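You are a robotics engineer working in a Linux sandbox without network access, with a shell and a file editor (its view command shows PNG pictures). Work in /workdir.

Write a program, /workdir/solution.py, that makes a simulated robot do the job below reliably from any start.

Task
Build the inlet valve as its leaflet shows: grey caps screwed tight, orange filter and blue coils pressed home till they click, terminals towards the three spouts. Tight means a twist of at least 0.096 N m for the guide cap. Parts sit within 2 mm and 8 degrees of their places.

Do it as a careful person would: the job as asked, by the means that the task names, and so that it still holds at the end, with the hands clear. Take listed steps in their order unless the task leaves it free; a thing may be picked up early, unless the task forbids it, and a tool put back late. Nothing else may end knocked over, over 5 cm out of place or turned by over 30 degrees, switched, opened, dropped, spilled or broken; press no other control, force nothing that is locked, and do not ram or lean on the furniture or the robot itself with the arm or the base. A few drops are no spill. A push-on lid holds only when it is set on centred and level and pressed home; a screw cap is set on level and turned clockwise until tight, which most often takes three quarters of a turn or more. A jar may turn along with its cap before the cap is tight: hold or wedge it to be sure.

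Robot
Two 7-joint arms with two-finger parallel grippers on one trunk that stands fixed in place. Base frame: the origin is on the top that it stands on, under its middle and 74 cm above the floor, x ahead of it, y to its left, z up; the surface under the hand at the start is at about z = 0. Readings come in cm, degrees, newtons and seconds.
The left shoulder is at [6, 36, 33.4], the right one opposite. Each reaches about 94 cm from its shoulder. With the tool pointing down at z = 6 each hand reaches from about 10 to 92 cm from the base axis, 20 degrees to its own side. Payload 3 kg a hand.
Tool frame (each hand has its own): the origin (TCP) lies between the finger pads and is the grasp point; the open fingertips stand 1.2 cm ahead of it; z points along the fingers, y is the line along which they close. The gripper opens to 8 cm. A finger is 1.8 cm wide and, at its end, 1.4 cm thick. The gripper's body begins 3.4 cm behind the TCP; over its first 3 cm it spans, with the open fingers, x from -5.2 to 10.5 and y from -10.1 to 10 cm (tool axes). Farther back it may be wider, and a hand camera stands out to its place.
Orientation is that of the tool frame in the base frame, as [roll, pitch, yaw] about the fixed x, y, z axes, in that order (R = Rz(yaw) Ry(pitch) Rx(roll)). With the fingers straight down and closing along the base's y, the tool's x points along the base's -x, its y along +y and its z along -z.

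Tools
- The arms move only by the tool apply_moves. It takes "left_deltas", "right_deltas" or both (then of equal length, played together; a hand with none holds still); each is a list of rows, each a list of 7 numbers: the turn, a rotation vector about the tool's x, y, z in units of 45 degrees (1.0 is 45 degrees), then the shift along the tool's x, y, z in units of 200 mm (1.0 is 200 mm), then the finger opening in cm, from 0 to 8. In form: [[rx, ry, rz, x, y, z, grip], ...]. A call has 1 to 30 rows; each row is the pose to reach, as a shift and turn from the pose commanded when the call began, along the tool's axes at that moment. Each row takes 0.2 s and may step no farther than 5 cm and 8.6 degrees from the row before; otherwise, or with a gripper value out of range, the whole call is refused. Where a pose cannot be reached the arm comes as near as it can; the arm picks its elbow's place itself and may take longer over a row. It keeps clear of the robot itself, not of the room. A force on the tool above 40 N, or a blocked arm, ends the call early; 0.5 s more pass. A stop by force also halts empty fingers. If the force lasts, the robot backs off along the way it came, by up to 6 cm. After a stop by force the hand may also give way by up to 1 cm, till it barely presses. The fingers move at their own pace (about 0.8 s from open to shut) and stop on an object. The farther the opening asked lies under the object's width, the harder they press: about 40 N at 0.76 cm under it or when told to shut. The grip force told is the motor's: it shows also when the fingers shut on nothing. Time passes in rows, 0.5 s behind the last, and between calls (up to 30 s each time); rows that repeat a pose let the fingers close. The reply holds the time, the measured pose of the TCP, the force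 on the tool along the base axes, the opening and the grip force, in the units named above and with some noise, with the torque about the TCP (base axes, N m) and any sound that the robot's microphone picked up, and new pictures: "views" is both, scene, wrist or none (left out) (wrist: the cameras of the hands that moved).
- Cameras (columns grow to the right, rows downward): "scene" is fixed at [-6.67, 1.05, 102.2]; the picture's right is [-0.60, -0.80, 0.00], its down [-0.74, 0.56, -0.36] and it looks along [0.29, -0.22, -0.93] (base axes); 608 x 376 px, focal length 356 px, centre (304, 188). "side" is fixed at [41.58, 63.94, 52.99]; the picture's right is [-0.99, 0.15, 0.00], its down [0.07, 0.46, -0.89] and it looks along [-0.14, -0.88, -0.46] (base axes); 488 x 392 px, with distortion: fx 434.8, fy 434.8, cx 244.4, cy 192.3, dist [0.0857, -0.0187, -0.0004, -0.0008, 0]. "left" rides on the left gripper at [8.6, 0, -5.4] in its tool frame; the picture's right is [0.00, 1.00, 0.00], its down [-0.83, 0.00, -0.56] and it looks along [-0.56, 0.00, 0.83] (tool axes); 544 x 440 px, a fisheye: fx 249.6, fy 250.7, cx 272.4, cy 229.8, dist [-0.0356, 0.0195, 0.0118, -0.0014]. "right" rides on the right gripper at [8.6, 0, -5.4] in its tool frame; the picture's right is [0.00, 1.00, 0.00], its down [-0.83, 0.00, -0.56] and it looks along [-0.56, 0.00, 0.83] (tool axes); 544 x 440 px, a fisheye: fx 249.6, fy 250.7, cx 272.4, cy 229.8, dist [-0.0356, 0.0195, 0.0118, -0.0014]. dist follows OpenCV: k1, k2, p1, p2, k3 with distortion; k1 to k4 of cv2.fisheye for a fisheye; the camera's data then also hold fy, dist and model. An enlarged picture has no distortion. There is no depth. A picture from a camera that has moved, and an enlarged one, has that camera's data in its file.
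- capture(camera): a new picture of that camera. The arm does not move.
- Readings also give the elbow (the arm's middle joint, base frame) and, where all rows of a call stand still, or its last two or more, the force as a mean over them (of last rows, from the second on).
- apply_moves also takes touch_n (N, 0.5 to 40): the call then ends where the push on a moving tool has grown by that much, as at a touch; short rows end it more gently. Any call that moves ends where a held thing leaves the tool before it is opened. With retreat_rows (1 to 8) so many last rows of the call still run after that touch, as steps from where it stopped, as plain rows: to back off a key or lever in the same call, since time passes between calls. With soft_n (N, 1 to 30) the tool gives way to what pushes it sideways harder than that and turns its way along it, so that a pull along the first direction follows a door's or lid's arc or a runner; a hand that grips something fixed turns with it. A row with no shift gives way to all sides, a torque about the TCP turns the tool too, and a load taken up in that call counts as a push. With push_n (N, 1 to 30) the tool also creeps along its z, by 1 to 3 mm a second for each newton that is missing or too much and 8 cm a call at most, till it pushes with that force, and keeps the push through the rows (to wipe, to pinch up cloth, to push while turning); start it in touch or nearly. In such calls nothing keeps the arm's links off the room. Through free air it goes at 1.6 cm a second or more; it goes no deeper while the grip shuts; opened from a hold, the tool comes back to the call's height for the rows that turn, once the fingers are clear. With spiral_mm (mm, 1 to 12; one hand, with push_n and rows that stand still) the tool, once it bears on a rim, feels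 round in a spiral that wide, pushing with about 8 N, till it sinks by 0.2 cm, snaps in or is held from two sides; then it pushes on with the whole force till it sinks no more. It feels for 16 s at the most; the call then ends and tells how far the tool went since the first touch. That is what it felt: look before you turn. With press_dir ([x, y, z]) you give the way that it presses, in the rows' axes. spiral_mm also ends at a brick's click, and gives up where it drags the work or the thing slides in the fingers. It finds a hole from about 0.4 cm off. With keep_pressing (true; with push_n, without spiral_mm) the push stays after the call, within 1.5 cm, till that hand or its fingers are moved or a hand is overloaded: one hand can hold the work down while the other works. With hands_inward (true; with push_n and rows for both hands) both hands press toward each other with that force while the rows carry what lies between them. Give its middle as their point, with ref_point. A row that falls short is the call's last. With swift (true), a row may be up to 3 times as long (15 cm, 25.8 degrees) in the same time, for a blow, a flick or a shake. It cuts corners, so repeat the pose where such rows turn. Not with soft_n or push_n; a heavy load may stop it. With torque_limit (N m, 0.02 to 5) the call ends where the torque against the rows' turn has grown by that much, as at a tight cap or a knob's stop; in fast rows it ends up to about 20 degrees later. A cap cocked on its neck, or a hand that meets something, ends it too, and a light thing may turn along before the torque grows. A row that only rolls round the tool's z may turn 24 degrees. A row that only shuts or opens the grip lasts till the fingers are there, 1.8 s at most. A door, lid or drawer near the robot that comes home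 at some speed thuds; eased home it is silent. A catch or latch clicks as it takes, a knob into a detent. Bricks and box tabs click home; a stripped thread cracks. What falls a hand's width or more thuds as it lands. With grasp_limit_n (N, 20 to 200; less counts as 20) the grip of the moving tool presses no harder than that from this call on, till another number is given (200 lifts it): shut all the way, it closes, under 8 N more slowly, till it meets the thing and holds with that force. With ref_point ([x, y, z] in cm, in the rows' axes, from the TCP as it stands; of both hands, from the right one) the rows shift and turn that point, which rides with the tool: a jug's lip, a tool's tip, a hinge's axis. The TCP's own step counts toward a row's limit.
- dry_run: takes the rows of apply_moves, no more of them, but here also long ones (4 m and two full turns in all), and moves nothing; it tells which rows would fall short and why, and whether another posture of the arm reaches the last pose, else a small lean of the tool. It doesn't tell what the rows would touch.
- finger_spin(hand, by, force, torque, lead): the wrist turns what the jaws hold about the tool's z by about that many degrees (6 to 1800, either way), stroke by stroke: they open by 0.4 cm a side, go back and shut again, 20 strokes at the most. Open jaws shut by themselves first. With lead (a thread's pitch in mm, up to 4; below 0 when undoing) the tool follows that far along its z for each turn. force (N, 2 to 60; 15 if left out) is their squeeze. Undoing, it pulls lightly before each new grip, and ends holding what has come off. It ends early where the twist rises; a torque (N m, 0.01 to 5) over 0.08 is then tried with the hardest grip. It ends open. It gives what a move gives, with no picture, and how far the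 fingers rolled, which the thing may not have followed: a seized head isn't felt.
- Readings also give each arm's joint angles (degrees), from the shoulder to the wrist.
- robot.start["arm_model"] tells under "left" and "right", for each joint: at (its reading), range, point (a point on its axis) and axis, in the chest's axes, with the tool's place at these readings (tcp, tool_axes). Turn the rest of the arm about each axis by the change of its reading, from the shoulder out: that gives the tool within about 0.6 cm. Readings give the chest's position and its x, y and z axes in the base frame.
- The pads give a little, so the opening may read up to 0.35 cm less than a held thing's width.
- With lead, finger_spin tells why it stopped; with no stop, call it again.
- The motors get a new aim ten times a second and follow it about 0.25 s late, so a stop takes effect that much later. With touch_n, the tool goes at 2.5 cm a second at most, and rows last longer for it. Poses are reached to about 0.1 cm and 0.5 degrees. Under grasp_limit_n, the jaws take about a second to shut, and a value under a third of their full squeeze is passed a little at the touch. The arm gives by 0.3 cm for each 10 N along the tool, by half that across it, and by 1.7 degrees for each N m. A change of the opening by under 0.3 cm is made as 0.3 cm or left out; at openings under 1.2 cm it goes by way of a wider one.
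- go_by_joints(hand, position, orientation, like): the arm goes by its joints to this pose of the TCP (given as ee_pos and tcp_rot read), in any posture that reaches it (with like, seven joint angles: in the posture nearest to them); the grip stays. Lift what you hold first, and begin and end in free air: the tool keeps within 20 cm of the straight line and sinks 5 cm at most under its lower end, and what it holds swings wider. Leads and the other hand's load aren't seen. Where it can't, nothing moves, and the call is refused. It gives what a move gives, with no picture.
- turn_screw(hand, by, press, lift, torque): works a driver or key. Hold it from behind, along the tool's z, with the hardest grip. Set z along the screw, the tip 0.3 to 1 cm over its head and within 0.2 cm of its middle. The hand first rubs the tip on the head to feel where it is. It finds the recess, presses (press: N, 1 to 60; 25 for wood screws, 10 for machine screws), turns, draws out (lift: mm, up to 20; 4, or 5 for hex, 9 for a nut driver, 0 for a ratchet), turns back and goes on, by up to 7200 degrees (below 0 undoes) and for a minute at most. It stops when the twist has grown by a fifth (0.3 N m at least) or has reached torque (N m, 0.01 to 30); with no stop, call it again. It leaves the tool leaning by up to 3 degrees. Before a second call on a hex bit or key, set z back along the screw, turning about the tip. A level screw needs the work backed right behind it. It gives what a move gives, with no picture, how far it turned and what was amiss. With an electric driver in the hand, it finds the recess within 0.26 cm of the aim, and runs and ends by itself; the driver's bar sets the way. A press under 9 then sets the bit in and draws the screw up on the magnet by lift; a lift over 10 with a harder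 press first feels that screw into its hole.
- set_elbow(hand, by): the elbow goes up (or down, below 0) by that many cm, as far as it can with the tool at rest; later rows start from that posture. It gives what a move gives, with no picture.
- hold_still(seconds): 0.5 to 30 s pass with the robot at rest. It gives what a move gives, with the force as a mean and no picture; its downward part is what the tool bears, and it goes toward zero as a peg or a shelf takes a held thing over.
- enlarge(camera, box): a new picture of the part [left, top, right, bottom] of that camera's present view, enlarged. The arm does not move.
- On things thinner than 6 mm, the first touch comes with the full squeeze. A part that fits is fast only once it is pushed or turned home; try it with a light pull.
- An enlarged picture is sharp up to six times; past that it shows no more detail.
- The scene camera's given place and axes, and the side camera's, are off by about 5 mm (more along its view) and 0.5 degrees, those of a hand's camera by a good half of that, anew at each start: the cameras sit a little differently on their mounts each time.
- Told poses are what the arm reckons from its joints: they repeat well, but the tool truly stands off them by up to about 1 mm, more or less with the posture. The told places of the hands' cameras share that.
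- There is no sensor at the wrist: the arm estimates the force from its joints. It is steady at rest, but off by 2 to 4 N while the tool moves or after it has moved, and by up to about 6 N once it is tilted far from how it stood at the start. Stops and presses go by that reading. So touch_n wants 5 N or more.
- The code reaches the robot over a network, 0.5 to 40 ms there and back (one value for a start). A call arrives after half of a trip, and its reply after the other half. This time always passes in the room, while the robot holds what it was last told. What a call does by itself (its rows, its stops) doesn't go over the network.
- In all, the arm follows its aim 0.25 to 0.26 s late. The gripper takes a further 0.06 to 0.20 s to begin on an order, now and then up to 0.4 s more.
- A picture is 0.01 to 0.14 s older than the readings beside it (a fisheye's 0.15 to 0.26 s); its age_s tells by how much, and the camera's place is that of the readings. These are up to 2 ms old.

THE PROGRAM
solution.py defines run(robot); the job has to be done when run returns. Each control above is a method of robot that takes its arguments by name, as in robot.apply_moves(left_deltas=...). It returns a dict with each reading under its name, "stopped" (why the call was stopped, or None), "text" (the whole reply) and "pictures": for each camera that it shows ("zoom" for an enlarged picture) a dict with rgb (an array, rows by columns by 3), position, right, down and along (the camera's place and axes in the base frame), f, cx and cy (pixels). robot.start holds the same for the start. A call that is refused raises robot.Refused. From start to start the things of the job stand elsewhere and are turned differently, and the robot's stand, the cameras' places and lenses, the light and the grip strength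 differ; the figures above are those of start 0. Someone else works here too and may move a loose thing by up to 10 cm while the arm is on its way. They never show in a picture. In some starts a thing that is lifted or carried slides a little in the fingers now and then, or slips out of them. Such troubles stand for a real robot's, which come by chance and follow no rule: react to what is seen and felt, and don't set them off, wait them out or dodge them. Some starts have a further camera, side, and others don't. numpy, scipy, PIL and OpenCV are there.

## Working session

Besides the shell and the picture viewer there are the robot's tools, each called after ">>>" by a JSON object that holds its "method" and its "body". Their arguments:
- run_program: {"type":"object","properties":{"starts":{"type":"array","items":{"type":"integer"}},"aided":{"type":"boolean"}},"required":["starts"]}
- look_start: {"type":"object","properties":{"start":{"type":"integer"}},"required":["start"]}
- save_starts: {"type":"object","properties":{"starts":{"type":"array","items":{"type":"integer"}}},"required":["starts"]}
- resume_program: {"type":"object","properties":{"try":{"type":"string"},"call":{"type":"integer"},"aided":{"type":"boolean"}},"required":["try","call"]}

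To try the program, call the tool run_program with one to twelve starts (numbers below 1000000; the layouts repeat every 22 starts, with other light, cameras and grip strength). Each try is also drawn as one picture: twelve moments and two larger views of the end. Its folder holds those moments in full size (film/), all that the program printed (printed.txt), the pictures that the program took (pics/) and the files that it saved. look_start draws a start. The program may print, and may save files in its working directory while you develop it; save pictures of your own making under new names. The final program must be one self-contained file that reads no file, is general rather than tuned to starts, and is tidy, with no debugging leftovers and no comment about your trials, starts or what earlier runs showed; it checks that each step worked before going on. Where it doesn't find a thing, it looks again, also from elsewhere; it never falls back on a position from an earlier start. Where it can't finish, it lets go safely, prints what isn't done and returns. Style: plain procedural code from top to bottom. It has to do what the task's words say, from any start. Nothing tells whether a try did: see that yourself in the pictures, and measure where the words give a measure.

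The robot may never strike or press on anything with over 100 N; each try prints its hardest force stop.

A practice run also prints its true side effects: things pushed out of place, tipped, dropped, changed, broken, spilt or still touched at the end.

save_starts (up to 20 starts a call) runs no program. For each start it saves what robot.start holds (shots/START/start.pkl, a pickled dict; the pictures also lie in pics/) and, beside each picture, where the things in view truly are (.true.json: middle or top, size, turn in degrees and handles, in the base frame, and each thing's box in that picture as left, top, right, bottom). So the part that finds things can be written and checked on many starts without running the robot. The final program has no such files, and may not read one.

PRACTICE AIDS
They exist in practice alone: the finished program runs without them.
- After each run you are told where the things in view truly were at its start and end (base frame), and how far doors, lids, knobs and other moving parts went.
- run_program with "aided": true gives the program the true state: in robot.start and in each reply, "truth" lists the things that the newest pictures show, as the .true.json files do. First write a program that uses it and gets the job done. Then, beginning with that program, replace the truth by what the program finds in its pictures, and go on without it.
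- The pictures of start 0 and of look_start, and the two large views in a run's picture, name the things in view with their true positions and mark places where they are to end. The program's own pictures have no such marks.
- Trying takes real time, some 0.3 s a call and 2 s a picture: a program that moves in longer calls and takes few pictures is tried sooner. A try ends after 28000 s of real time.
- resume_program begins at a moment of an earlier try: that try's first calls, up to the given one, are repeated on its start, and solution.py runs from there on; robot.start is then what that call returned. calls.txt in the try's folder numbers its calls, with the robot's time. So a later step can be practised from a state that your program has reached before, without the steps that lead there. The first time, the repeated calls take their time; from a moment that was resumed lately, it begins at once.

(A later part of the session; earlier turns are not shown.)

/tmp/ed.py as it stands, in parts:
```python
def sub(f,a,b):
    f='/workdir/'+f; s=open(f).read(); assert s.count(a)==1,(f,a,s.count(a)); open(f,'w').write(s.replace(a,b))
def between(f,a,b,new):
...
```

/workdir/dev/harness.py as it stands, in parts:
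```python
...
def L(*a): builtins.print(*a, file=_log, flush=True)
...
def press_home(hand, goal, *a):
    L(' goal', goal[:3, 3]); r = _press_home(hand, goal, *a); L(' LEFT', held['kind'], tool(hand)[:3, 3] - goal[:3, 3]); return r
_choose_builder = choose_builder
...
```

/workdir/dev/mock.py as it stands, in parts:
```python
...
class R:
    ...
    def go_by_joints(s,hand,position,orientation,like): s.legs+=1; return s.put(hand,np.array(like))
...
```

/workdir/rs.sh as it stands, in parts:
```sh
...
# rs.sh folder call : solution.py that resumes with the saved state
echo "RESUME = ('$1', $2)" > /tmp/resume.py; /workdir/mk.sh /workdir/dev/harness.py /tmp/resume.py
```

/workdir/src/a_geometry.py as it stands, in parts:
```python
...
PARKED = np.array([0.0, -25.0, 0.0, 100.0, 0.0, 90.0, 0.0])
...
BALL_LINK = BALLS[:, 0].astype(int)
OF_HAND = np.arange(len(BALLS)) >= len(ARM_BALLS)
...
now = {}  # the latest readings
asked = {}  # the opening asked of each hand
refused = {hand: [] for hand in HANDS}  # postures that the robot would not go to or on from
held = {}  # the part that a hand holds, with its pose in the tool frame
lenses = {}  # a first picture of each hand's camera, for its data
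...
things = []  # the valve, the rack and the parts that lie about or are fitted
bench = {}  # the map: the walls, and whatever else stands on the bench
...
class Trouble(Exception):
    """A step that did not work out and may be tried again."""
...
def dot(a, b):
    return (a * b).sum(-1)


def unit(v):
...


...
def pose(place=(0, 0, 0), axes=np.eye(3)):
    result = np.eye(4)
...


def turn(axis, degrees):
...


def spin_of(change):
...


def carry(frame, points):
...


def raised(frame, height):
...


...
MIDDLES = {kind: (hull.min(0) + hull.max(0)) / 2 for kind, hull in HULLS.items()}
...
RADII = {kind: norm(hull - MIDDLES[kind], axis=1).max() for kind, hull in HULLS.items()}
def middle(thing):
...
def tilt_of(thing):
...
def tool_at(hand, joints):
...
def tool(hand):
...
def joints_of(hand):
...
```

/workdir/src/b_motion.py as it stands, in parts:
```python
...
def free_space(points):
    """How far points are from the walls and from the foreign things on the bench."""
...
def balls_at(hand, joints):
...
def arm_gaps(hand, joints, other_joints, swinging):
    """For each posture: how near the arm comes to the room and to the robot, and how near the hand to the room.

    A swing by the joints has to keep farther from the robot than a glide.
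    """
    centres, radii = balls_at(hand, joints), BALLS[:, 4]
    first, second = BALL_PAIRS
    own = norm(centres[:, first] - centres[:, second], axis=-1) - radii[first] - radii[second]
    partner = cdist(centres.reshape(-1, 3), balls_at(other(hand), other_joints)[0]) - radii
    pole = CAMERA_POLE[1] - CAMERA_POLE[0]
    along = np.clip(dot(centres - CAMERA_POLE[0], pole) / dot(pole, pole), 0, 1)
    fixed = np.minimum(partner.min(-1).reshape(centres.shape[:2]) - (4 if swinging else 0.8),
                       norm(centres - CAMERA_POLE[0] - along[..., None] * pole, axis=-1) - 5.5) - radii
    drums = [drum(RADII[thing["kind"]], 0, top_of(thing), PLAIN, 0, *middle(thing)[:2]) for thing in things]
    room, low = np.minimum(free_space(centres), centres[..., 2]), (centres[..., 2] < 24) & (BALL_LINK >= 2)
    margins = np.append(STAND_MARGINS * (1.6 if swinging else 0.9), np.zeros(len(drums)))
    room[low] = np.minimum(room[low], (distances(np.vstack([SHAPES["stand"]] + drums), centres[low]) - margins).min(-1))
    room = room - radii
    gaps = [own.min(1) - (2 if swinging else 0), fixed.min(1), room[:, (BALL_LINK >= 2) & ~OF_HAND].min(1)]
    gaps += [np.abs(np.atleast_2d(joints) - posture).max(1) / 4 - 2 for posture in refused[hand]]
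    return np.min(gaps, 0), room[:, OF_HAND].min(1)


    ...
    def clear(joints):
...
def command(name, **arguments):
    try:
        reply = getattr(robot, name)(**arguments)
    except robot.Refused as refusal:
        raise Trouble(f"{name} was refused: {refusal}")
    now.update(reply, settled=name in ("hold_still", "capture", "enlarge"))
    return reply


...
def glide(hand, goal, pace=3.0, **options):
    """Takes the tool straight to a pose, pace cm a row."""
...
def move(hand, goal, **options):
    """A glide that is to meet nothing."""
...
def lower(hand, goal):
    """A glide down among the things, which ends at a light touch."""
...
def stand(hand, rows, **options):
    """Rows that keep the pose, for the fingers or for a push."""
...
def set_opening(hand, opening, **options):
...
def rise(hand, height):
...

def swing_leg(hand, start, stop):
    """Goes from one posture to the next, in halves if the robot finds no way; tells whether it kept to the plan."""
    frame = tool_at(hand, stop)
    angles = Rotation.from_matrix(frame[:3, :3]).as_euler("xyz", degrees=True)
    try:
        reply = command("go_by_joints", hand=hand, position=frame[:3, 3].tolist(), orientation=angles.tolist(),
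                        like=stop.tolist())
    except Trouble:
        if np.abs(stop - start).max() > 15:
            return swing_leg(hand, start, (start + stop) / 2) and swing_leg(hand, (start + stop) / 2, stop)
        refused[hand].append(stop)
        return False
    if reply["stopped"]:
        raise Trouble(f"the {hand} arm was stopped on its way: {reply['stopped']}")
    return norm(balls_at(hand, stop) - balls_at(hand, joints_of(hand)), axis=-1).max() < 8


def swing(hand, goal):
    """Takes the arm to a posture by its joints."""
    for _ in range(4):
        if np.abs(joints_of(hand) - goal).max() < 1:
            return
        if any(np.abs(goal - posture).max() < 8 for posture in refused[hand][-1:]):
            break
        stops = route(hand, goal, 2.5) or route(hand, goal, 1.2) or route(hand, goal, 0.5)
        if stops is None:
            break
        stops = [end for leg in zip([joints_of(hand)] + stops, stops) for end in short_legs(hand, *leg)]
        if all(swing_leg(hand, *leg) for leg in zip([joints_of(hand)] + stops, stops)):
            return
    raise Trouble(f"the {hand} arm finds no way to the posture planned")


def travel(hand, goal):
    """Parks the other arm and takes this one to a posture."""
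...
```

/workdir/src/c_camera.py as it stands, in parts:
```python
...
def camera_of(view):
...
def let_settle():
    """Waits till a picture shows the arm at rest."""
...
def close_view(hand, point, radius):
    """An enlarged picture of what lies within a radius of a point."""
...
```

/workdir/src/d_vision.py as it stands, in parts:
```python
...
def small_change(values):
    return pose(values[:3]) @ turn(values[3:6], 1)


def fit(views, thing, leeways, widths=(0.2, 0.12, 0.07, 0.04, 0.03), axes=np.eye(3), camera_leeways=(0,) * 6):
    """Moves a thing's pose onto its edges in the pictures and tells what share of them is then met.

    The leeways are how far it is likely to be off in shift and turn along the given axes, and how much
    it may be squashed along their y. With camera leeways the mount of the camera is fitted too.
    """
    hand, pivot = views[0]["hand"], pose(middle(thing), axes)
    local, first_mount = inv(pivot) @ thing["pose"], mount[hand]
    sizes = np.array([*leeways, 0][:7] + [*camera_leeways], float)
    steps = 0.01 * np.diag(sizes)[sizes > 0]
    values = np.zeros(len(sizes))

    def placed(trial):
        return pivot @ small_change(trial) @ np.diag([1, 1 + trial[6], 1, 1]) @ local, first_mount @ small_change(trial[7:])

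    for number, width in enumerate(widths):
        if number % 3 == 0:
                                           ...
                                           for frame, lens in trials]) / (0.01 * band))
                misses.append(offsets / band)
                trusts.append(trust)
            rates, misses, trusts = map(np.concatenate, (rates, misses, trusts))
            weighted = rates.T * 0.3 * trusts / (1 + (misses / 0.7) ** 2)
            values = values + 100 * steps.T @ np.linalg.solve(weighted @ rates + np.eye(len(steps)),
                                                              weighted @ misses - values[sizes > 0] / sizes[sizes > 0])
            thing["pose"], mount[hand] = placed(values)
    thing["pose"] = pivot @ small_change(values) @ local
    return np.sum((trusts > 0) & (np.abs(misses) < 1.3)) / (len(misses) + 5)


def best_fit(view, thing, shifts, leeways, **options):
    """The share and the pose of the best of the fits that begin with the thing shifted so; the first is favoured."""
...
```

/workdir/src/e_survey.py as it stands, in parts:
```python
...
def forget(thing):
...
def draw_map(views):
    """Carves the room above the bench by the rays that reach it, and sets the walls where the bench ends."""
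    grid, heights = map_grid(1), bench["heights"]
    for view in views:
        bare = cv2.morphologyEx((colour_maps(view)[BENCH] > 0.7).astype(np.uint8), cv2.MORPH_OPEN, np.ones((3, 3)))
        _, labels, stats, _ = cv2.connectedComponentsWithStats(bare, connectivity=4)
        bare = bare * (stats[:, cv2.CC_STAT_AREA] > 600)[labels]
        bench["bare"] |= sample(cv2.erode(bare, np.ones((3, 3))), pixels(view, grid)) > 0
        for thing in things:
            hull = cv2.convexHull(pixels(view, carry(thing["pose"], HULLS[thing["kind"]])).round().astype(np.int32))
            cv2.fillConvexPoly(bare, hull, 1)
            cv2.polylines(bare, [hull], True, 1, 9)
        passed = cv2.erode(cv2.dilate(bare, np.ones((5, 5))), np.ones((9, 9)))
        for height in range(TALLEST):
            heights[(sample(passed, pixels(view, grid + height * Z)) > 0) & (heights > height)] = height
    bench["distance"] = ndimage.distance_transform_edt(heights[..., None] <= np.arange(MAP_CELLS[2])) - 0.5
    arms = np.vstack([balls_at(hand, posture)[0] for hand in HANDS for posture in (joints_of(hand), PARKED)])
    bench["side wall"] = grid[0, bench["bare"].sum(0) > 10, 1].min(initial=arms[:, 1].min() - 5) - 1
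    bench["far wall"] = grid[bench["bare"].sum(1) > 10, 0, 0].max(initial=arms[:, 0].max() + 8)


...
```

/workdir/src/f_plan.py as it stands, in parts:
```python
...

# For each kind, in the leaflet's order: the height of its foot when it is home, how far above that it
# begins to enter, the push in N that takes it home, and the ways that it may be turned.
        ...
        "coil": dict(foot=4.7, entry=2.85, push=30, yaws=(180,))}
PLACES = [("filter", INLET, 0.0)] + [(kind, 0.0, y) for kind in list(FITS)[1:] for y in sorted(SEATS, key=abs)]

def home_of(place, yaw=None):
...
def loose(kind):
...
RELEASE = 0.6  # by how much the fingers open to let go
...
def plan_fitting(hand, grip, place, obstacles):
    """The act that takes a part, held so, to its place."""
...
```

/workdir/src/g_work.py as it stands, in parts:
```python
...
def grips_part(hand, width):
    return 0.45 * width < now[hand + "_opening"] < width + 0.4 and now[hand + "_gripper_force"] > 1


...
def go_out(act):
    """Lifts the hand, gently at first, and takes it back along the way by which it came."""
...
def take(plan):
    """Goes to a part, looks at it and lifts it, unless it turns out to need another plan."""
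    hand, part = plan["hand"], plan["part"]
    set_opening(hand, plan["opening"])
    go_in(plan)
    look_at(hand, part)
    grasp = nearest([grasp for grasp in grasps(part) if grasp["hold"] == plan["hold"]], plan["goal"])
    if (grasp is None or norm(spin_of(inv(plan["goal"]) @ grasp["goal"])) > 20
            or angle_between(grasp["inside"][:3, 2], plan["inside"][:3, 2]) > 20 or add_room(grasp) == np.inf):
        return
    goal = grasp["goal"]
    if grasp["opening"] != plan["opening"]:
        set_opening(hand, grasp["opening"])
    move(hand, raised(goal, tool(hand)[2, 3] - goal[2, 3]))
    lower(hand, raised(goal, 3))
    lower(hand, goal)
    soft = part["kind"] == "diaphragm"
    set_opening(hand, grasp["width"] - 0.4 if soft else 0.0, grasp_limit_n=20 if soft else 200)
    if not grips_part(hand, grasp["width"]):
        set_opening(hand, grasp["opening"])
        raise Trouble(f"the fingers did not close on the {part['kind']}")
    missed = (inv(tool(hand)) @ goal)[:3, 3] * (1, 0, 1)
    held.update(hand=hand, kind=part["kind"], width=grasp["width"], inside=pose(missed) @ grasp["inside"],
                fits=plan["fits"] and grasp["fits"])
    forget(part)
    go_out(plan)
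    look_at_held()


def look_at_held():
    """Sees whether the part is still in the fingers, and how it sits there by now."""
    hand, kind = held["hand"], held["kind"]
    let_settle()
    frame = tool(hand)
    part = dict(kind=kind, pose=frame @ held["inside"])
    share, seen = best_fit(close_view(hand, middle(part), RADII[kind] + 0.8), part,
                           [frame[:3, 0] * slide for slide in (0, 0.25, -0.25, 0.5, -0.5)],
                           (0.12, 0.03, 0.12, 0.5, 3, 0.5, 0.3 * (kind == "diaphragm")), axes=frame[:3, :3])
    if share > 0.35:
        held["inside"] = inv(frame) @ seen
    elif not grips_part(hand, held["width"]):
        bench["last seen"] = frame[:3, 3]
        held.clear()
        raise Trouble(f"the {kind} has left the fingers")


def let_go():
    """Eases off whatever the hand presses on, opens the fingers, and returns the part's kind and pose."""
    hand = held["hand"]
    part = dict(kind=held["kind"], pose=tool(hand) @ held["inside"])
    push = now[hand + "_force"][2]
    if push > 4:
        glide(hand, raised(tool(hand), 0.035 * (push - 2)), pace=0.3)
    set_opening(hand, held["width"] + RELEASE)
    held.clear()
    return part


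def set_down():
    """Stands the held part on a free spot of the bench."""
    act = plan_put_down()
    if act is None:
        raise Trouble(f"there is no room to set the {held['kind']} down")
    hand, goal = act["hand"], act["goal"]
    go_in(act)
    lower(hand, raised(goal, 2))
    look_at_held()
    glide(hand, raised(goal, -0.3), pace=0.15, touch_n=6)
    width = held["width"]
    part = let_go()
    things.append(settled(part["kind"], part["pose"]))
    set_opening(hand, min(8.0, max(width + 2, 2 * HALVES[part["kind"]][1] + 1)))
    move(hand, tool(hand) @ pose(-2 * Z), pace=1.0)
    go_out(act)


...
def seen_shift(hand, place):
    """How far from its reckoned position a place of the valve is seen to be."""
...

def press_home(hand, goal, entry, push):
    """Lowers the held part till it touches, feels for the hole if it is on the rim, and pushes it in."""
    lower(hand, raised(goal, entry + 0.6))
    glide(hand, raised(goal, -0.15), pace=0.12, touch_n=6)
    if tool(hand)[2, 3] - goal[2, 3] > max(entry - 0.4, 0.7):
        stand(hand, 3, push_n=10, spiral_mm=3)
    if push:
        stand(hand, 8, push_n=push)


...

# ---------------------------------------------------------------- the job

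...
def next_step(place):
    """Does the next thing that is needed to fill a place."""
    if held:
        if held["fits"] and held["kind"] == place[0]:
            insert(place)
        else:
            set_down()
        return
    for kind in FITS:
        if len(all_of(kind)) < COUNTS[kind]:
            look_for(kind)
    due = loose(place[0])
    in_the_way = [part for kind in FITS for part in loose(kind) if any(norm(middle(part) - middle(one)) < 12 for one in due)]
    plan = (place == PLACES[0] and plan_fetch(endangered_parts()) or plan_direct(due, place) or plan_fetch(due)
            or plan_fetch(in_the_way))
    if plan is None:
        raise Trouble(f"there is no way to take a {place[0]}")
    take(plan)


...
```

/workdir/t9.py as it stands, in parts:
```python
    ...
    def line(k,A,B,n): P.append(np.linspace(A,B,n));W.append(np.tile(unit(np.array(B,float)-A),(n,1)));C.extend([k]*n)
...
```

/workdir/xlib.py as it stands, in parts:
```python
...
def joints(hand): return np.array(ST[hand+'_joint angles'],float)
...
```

```bash
cd /workdir; cat > /tmp/e.py <<'EOF'
exec(open('/workdir/dev/ed.py').read())
# margins
sub('src/b_motion.py','(4 if swinging else 0.8)','(6 if swinging else 0.8)')
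sub('src/b_motion.py','''    room, low = np.minimum(free_space(centres), centres[..., 2]), (centres[..., 2] < 24) & (BALL_LINK >= 2)
''','''    room = np.minimum(free_space(centres) - 1.0 * ~OF_HAND, centres[..., 2])
    low = (centres[..., 2] < 24) & (BALL_LINK >= 2)
''')
sub('src/e_survey.py','.min(initial=arms[:, 1].min() - 5) - 1','.min(initial=arms[:, 1].min() - 5)')
between('src/b_motion.py','def swing_leg','def swing(hand','''def go_by_joints(hand, joints):
    frame = tool_at(hand, joints)
    angles = Rotation.from_matrix(frame[:3, :3]).as_euler("xyz", degrees=True)
    return command("go_by_joints", hand=hand, position=frame[:3, 3].tolist(), orientation=angles.tolist(),
                   like=joints.tolist())


def swing_leg(hand, start, stop):
    """Goes from one posture to the next, in halves if the robot finds no way; tells whether it kept to the plan."""
    try:
        stopped = go_by_joints(hand, stop)["stopped"]
    except Trouble:
        if np.abs(stop - start).max() > 15:
            return swing_leg(hand, start, (start + stop) / 2) and swing_leg(hand, (start + stop) / 2, stop)
        refused[hand].append(stop)
        return False
    if stopped:
        refused[hand].append(joints_of(hand))
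        go_by_joints(hand, start)
        raise Trouble(f"the {hand} arm was {stopped}")
    return norm(balls_at(hand, stop) - balls_at(hand, joints_of(hand)), axis=-1).max() < 8


''')
sub('src/b_motion.py','''            return
    raise Trouble(f"the {hand} arm finds no way''','''            return
    if goal is not PARKED:
        refused[hand].append(goal)
    raise Trouble(f"the {hand} arm finds no way''')
sub('src/b_motion.py','''    now.update(reply, settled=name in ("hold_still", "capture", "enlarge"))
''','''    now.update(reply, settled=name in ("hold_still", "capture", "enlarge"))
    heard.extend(line for line in reply["text"].splitlines() if line.startswith("heard"))
''')
sub('src/a_geometry.py','''held = {} ''','''heard = []  # the sounds that the microphone has picked up
held = {} ''')
# fit without squash
sub('src/d_vision.py','''    The leeways are how far it is likely to be off in shift and turn along the given axes, and how much
    it may be squashed along their y. With camera leeways the mount of the camera is fitted too.
''','''    The leeways are how far it is likely to be off in shift and turn along the given axes. With camera
    leeways the mount of the camera is fitted too.
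''')
sub('src/d_vision.py','np.array([*leeways, 0][:7] + [*camera_leeways], float)','np.array([*leeways, *camera_leeways], float)')
sub('src/d_vision.py','''pivot @ small_change(trial) @ np.diag([1, 1 + trial[6], 1, 1]) @ local, first_mount @ small_change(trial[7:])''','''pivot @ small_change(trial[:6]) @ local, first_mount @ small_change(trial[6:])''')
sub('src/d_vision.py','''    thing["pose"] = pivot @ small_change(values) @ local
''','')
sub('src/d_vision.py','turn(values[3:6], 1)','turn(values[3:], 1)')
between('src/f_plan.py','# For each kind, in the leaflet','PLACES =','''# For each kind, in the leaflet's order: the height of its foot when it is home, how far above that it begins
# to enter and how far above it it comes to rest, the push in N that snaps it in, and how it may be turned.
ANY_YAW = range(0, 360, 15)
FITS = {"filter": dict(foot=3.1, entry=1.4, rest=0.7, push=20, yaws=(90, 270)),
        "diaphragm": dict(foot=3.15, entry=0.45, rest=0, push=0, yaws=ANY_YAW),
        "plunger": dict(foot=3.6, entry=0.85, rest=0, push=0, yaws=ANY_YAW),
        "cap": dict(foot=2.9, entry=2.7, rest=0.3, push=0, yaws=ANY_YAW),
        "coil": dict(foot=4.7, entry=2.85, rest=0.5, push=30, yaws=(180,))}
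''')
g='src/g_work.py'
sub(g,'''    return 0.45 * width < now''','''    return 0.3 * width < now''')
sub(g,'''    soft = part["kind"] == "diaphragm"
    set_opening(hand, grasp["width"] - 0.4 if soft else 0.0, grasp_limit_n=20 if soft else 200)
''','''    set_opening(hand, 0.0, grasp_limit_n=20 if part["kind"] == "diaphragm" else 200)
''')
sub(g,'''                fits=plan["fits"] and grasp["fits"])
    forget(part)
    go_out(plan)
    look_at_held()
''','''                fits=plan["fits"] and grasp["fits"], misses=0)
    forget(part)
    go_out(plan)
    look_at_held()
''')
between(g,'def look_at_held','def let_go','''def check_grip():
    hand, kind = held["hand"], held["kind"]
    if not grips_part(hand, held["width"]):
        bench["last seen"] = tool(hand)[:3, 3]
        held.clear()
        raise Trouble(f"the {kind} has left the fingers")


def look_at_held():
    """Sees whether the part is still in the fingers, and whether it has slid in them."""
    let_settle()
    check_grip()
    hand, kind = held["hand"], held["kind"]
    frame = tool(hand)
    squashed = frame @ np.diag([1, now[hand + "_opening"] / held["width"] if kind == "diaphragm" else 1, 1, 1])
    part = dict(kind=kind, pose=squashed @ held["inside"])
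    view = close_view(hand, middle(part), RADII[kind] + 0.8)
    across = unit(np.cross(frame[:3, 1], middle(part) - camera_of(view)[:3, 3]))
    share, seen = best_fit(view, part, [across * slide for slide in (0, 0.25, -0.25, 0.5, -0.5)],
                           (0.12, 0.03, 0.12, 0.5, 3, 0.5), axes=frame[:3, :3])
    seen = inv(squashed) @ seen
    slide = (carry(seen, MIDDLES[kind]) - carry(held["inside"], MIDDLES[kind])) * (1, 0, 1)
    swivel = spin_of(seen @ inv(held["inside"]))[1]
    if share > 0.4 and (abs(dot(frame[:3, :3] @ slide, across)) > 0.13 or abs(swivel) > 3):
        centre = pose(carry(held["inside"], MIDDLES[kind]))
        held["inside"] = pose(slide) @ centre @ turn(Y, swivel) @ inv(centre) @ held["inside"]


''')
between(g,'def press_home','# ---------------------------------------------------------------- the job','''def snapped():
    return any("snap" in sound or "click" in sound for sound in heard)


def press_home(hand, goal, kind):
    """Lowers the held part till it touches, feels for the hole if it is on the rim, pushes, and tells if it is in."""
    entry, rest, push = (FITS[kind][name] for name in ("entry", "rest", "push"))

    def left():
        return tool(hand)[2, 3] - goal[2, 3] - rest

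    lower(hand, raised(goal, entry + 0.6))
    heard.clear()
    glide(hand, raised(goal, -0.3), pace=0.12, touch_n=6)
    for width in (3, 5):
        if left() > 0.22 and not snapped():
            stand(hand, 3, push_n=10, spiral_mm=width)
    if left() > 0.22 or not push:
        return left() <= 0.22
    for force in (push, 30):
        if not snapped():
            stand(hand, 8, push_n=force)
    return snapped()


def tighten(hand):
    """Turns a cap till the twist rises, and tells whether it ran down its thread before that."""
    height = tool(hand)[2, 3]
    for _ in range(3):
        if "rose to the torque" in command("finger_spin", hand=hand, by=720, force=20, torque=0.15, lead=2)["text"]:
            return True
    return False


def sits_right(hand, part):
    """Whether a picture shows the part in the pose that it should have; one that isn't there is forgotten."""
    home, centre = part["pose"], middle(part)
    share = fit([close_view(hand, centre, RADII[part["kind"]] + 1)], part, (0.08, 0.08, 0.3, 4, 4, 4),
                widths=(0.25, 0.15, 0.1, 0.06, 0.04, 0.03))
    if share < 0.55 - 0.15 * (part["kind"] != "diaphragm"):
        forget(part)
        return False
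    return norm(middle(part) - centre) < 0.3 and norm(spin_of(inv(home) @ part["pose"])) < 7


def insert(place):
    """Fits the held part at its place."""
    hand, kind = held["hand"], held["kind"]
    act = plan_fitting(hand, held, place, things)
    if act is None or held["misses"] > 1:
        held["fits"] = False
        return
    travel(hand, act["posture"])
    home, over = seen_shift(hand, place) @ act["home"], act["way"][1]
    move(hand, over)
    held["misses"] += 1
    lower(hand, raised(home @ inv(held["inside"]), FITS[kind]["entry"] + 1.2))
    look_at_held()
    if not press_home(hand, home @ inv(held["inside"]), kind):
        raise Trouble(f"the {kind} does not go in")
    check_grip()
    if kind == "cap":
        ease_off(hand)
        held.clear()
        tighten(hand)
        asked[hand] = now[hand + "_opening"]
    else:
        let_go()
    part = dict(kind=kind, pose=home, floor=home[2, 3])
    things.append(part)
    move(hand, raised(tool(hand), 2), pace=1.0)
    rise(hand, over[2, 3])
    if not sits_right(hand, part):
        raise Trouble(f"the {kind} does not sit right")
    part.update(place=place, pose=home_of(place) @ turn(Z, spin_of(inv(home_of(place)) @ home)[2]))


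''')
between(g,'def let_go','def set_down','''def ease_off(hand):
    """Takes back the push with which the hand bears on something."""
    push = now[hand + "_force"][2]
    if push > 6:
        glide(hand, raised(tool(hand), 0.0), pace=0.3)


def let_go():
    """Opens the fingers, and returns the part's kind and pose."""
    hand = held["hand"]
    part = dict(kind=held["kind"], pose=tool(hand) @ held["inside"])
    ease_off(hand)
    set_opening(hand, held["width"] + RELEASE)
    held.clear()
    return part


''')
sub(g,'''    if push > 6:
        glide(hand, raised(tool(hand), 0.0), pace=0.3)''','''    if push > 4:
        glide(hand, raised(tool(hand), 0.035 * (push - 2)), pace=0.3)''')
sub(g,'''    due = loose(place[0])
''','''    due = [part for part in loose(place[0]) if part["floor"] > 2] or loose(place[0])
''')
sub('dev/harness.py',"""L(' LEFT', held['kind'], tool(hand)[:3, 3] - goal[:3, 3]); return r""","""L(' LEFT', held['kind'], tool(hand)[:3, 3] - goal[:3, 3], r); return r""")
sub('dev/harness.py',"""tilt {tilt_of(t):.1f} moved {(middle(t) - m0) @ A} {spin_of(p @ inv(p0)) @ A}\"""","""tilt {tilt_of(t):.1f} moved {(middle(t) - m0) @ A} {spin_of(p @ inv(p0)) @ A}\"""")
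EOF
python /tmp/e.py; ./mk.sh dev/harness.py; grep -m3 -B1 -A1 "heard" runs/025_start4/log.txt | cut -c1-200; grep -rn "finger_spin" runs/015*/printed.txt | head -3 | cut -c1-600; tail -30 runs/015*/printed.txt | cut -c1-300
```

```text
  #96 169s ap l n18 {'touch_n': 6} [ 36.61 -23.52   6.95] q[69 41 -7 99  7 40 59] F[-0.1, 1.0, 0.3] op 1.4 36.9 stopped in row 12 (left hand): TOUCH
  #97 171s ap l n8 {'push_n': 20} [ 36.66 -23.53   6.08] q[69 43 -7 98  7 39 59] F[-0.4, 6.7, 19.5] op 1.4 37.3 heard: snap
 LEFT filter [ 0.14 -0.02 -0.08]
still {} [34.51 -2.28  1.67] F [1.3, 2.8, 0.9] T [0.0, -0.05, 0.29] op 1.05 39.7 t 194.4 None []
move left [34.51 -2.29 13.67] err [-0.03 -0.01  0.01] [0.07 0.1  0.19] q [ 27.8   7.8  24.7 145.4  41.1  22.2 -97.8] F [1.8, -0.3, -0.6] T [0.07, 0.08, 0.14] op 1.05 40.1 t 195.9 None []
zoom left [34.48 -2.3  13.68] [272.4  332.49] 98.3 486.1 271.8 -8.8 (544, 544, 3) [-0.31 -0.76 -0.58]
goq left [55.29 38.66 -1.67 97.13 -4.38 98.98 -5.  ] dq [ 0.01 -0.26 -0.03  0.27  0.08 -0.38 -0.1 ] err [-0.01 -0.06 -0.01] t 200.3 None []
move left [35.35 -0.88  4.71] err [0.03 0.   0.78] [-0.08  0.8   0.06] q [54.8 46.6 -1.1 94.5 -4.5 94.4 -4.5] F [-2.3, 4.6, 26.7] T [-0.05, 0.15, 0.37] op 1.06 40.7 t 201.2 None []
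zoom left [35.38 -0.88  5.49] [272.4  332.49] 98.3 486.1 271.8 -8.8 (544, 544, 3) [-0.18  0.32 -0.93]
move left [35.35 -0.88  3.81] err [0.09 0.   1.01] [-0.12  0.3  -0.06] q [54.7 47.1 -1.1 94.7 -4.6 93.3 -4.3] F [1.8, -0.2, 1.4] T [0.06, 0.06, 0.26] op 1.05 40.0 t 203.6 stopped in row 6 (left hand): the force on the tool changed by as much as was asked; the commanded pose now lies on the row's lin
move left [35.44 -0.88  4.82] err [-0.03  0.07  0.04] [-0.04 -0.5  -0.12] q [54.7 46.6 -1.1 95.4 -4.7 92.6 -4.2] F [0.7, -0.7, -3.5] T [0.18, 0.17, 0.14] op 4.45 0.1 t 205.5 None []
{'name': 'guide cap', 'centre': [37.7, -3.2, 2.4], 'size': [3.7, 3.7, 4.7], 'yaw': -76.0, 'tilt': 0, 'foot_top_z': [0.0, 4.7]}
zoom left [35.41 -0.81  4.86] [272.4  332.49] 98.3 486.1 271.8 -8.8 (544, 544, 3) [-0.17  0.31 -0.94]
move left [36.58 -3.01  8.83] err [-0.02  0.06  0.07] [-0.1  0.1  0. ] q [54.7 45.9 -0.7 89.5 -4.6 99.5 -4.5] F [0.4, 1.0, -3.7] T [0.18, 0.19, 0.18] op 4.45 0.2 t 207.1 None []
move left [36.58 -3.01 14.83] err [-0.01 -0.01 -0.01] [-0.1  0.1  0. ] q [ 54.5  40.1  -0.4  90.   -4.9 104.7  -4.8] F [2.1, 0.4, -3.4] T [0.27, 0.38, 0.27] op 4.45 0.1 t 208.0 None []
{'name': 'guide cap', 'centre': [37.7, -3.2, 2.4], 'size': [3.7, 3.7, 4.7], 'yaw': -76.0, 'tilt': 0, 'foot_top_z': [0.0, 4.7]}
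goq left [ 55.83  16.76  -4.46 136.57   2.86  26.74  49.  ] dq [ 1.87 -0.06 -1.74  0.13  0.74 -0.24 -0.5 ] err [0.02 0.05 0.02] t 210.6 None []
move left [37.7 -3.2  9.2] err [-0.03  0.01 -0.05] [-0.1 -0.2  0.1] q [ 57.5  18.   -5.9 136.5   3.8  25.6  48.3] F [-0.3, 0.2, 1.7] T [-0.05, -0.05, 0.13] op 4.45 0.0 t 211.3 None []
settle 1 [-0.02 -0.09 -0.01] [-0.1 -0.2  0.1]
still {} [37.69 -3.29  4.19] F [1.1, 0.6, 1.2] T [-0.07, 0.14, 0.15] op 1.08 39.6 t 216.3 None []
move left [37.7 -3.2 12.2] err [-0.01  0.03  0.01] [-0.4  0.1  0.1] q [ 57.4  13.7  -6.1 136.6   2.6  30.2  49.2] F [0.6, 0.0, -1.3] T [-0.1, -0.05, 0.13] op 1.08 40.2 t 217.4 None []
zoom left [37.69 -3.16 10.21] [272.4  295.33] 66.0 896.3 271.8 3.1 (544, 544, 3) [ 0.56  0.01 -0.83]
goq left [ 70.11  16.76  -2.2  131.02   1.19  32.24  67.  ] dq [-1.61  0.14  1.6  -0.12 -1.09  0.06  0.9 ] err [-0.01 -0.06 -0.05] t 219.4 None []
move left [ 26.09 -13.33  12.5 ] err [0.08 0.06 0.05] [-0.1 -0.1 -0.2] q [ 68.5  16.6  -0.7 131.1   0.1  32.3  67.9] F [2.0, 2.2, -1.1] T [-0.22, 0.12, 0.14] op 1.08 40.3 t 220.1 None []
settle 3 [-0.04 -0.03  0.  ] [0.2 0.2 0.3]
zoom left [ 26.04 -13.37   8.  ] [272.4  272.37] 70.6 859.5 271.8 104.5 (544, 544, 3) [ 0.56 -0.01 -0.83]
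move left [ 26.09 -13.33   8.5 ] err [-0.   -0.03  0.01] [-0.1 -0.  -0. ] q [ 68.3  22.2  -0.4 130.5   0.3  27.5  67.7] F [1.7, 0.7, 1.8] T [-0.18, 0.12, 0.27] op 1.08 40.1 t 225.7 None []
move left [ 26.09 -13.33   6.5 ] err [-0.08 -0.    0.94] [-0.1  0.1  0. ] q [ 68.2  23.6  -0.3 130.4   0.3  26.2  67.7] F [1.8, -0.3, 2.5] T [0.01, 0.11, 0.23] op 1.08 40.1 t 227.8 stopped in row 8 (left hand): the force on the tool changed by as much as was asked; the commanded pose now lies on the
zoom left [ 26.   -13.32   4.44] [272.4  279.59] 72.7 821.6 271.8 82.6 (544, 544, 3) [ 0.56  0.   -0.83]
{'name': 'guide cap', 'centre': [26.0, -13.3, 5.6], 'size': [3.7, 3.7, 4.7], 'yaw': -76.0, 'tilt': 0, 'foot_top_z': [3.2, 7.9]}
[ 26.04 -13.31   7.16] [-0.4, -0.9, 0.4] [0.1, -0.07, 0.13] 1.88 ['fingers rolled: 547.0', 'strokes: 5'] the twist at the wrist rose to the torque asked for
{'name': 'guide cap', 'centre': [26.0, -13.3, 5.3], 'size': [3.7, 3.7, 4.7], 'yaw': 110.0, 'tilt': 0, 'foot_top_z': [2.9, 7.6]}
zoom left [ 26.01 -13.3    4.16] [272.4  279.59] 72.7 821.6 271.8 82.6 (544, 544, 3) [-0.56  0.13 -0.82]
```

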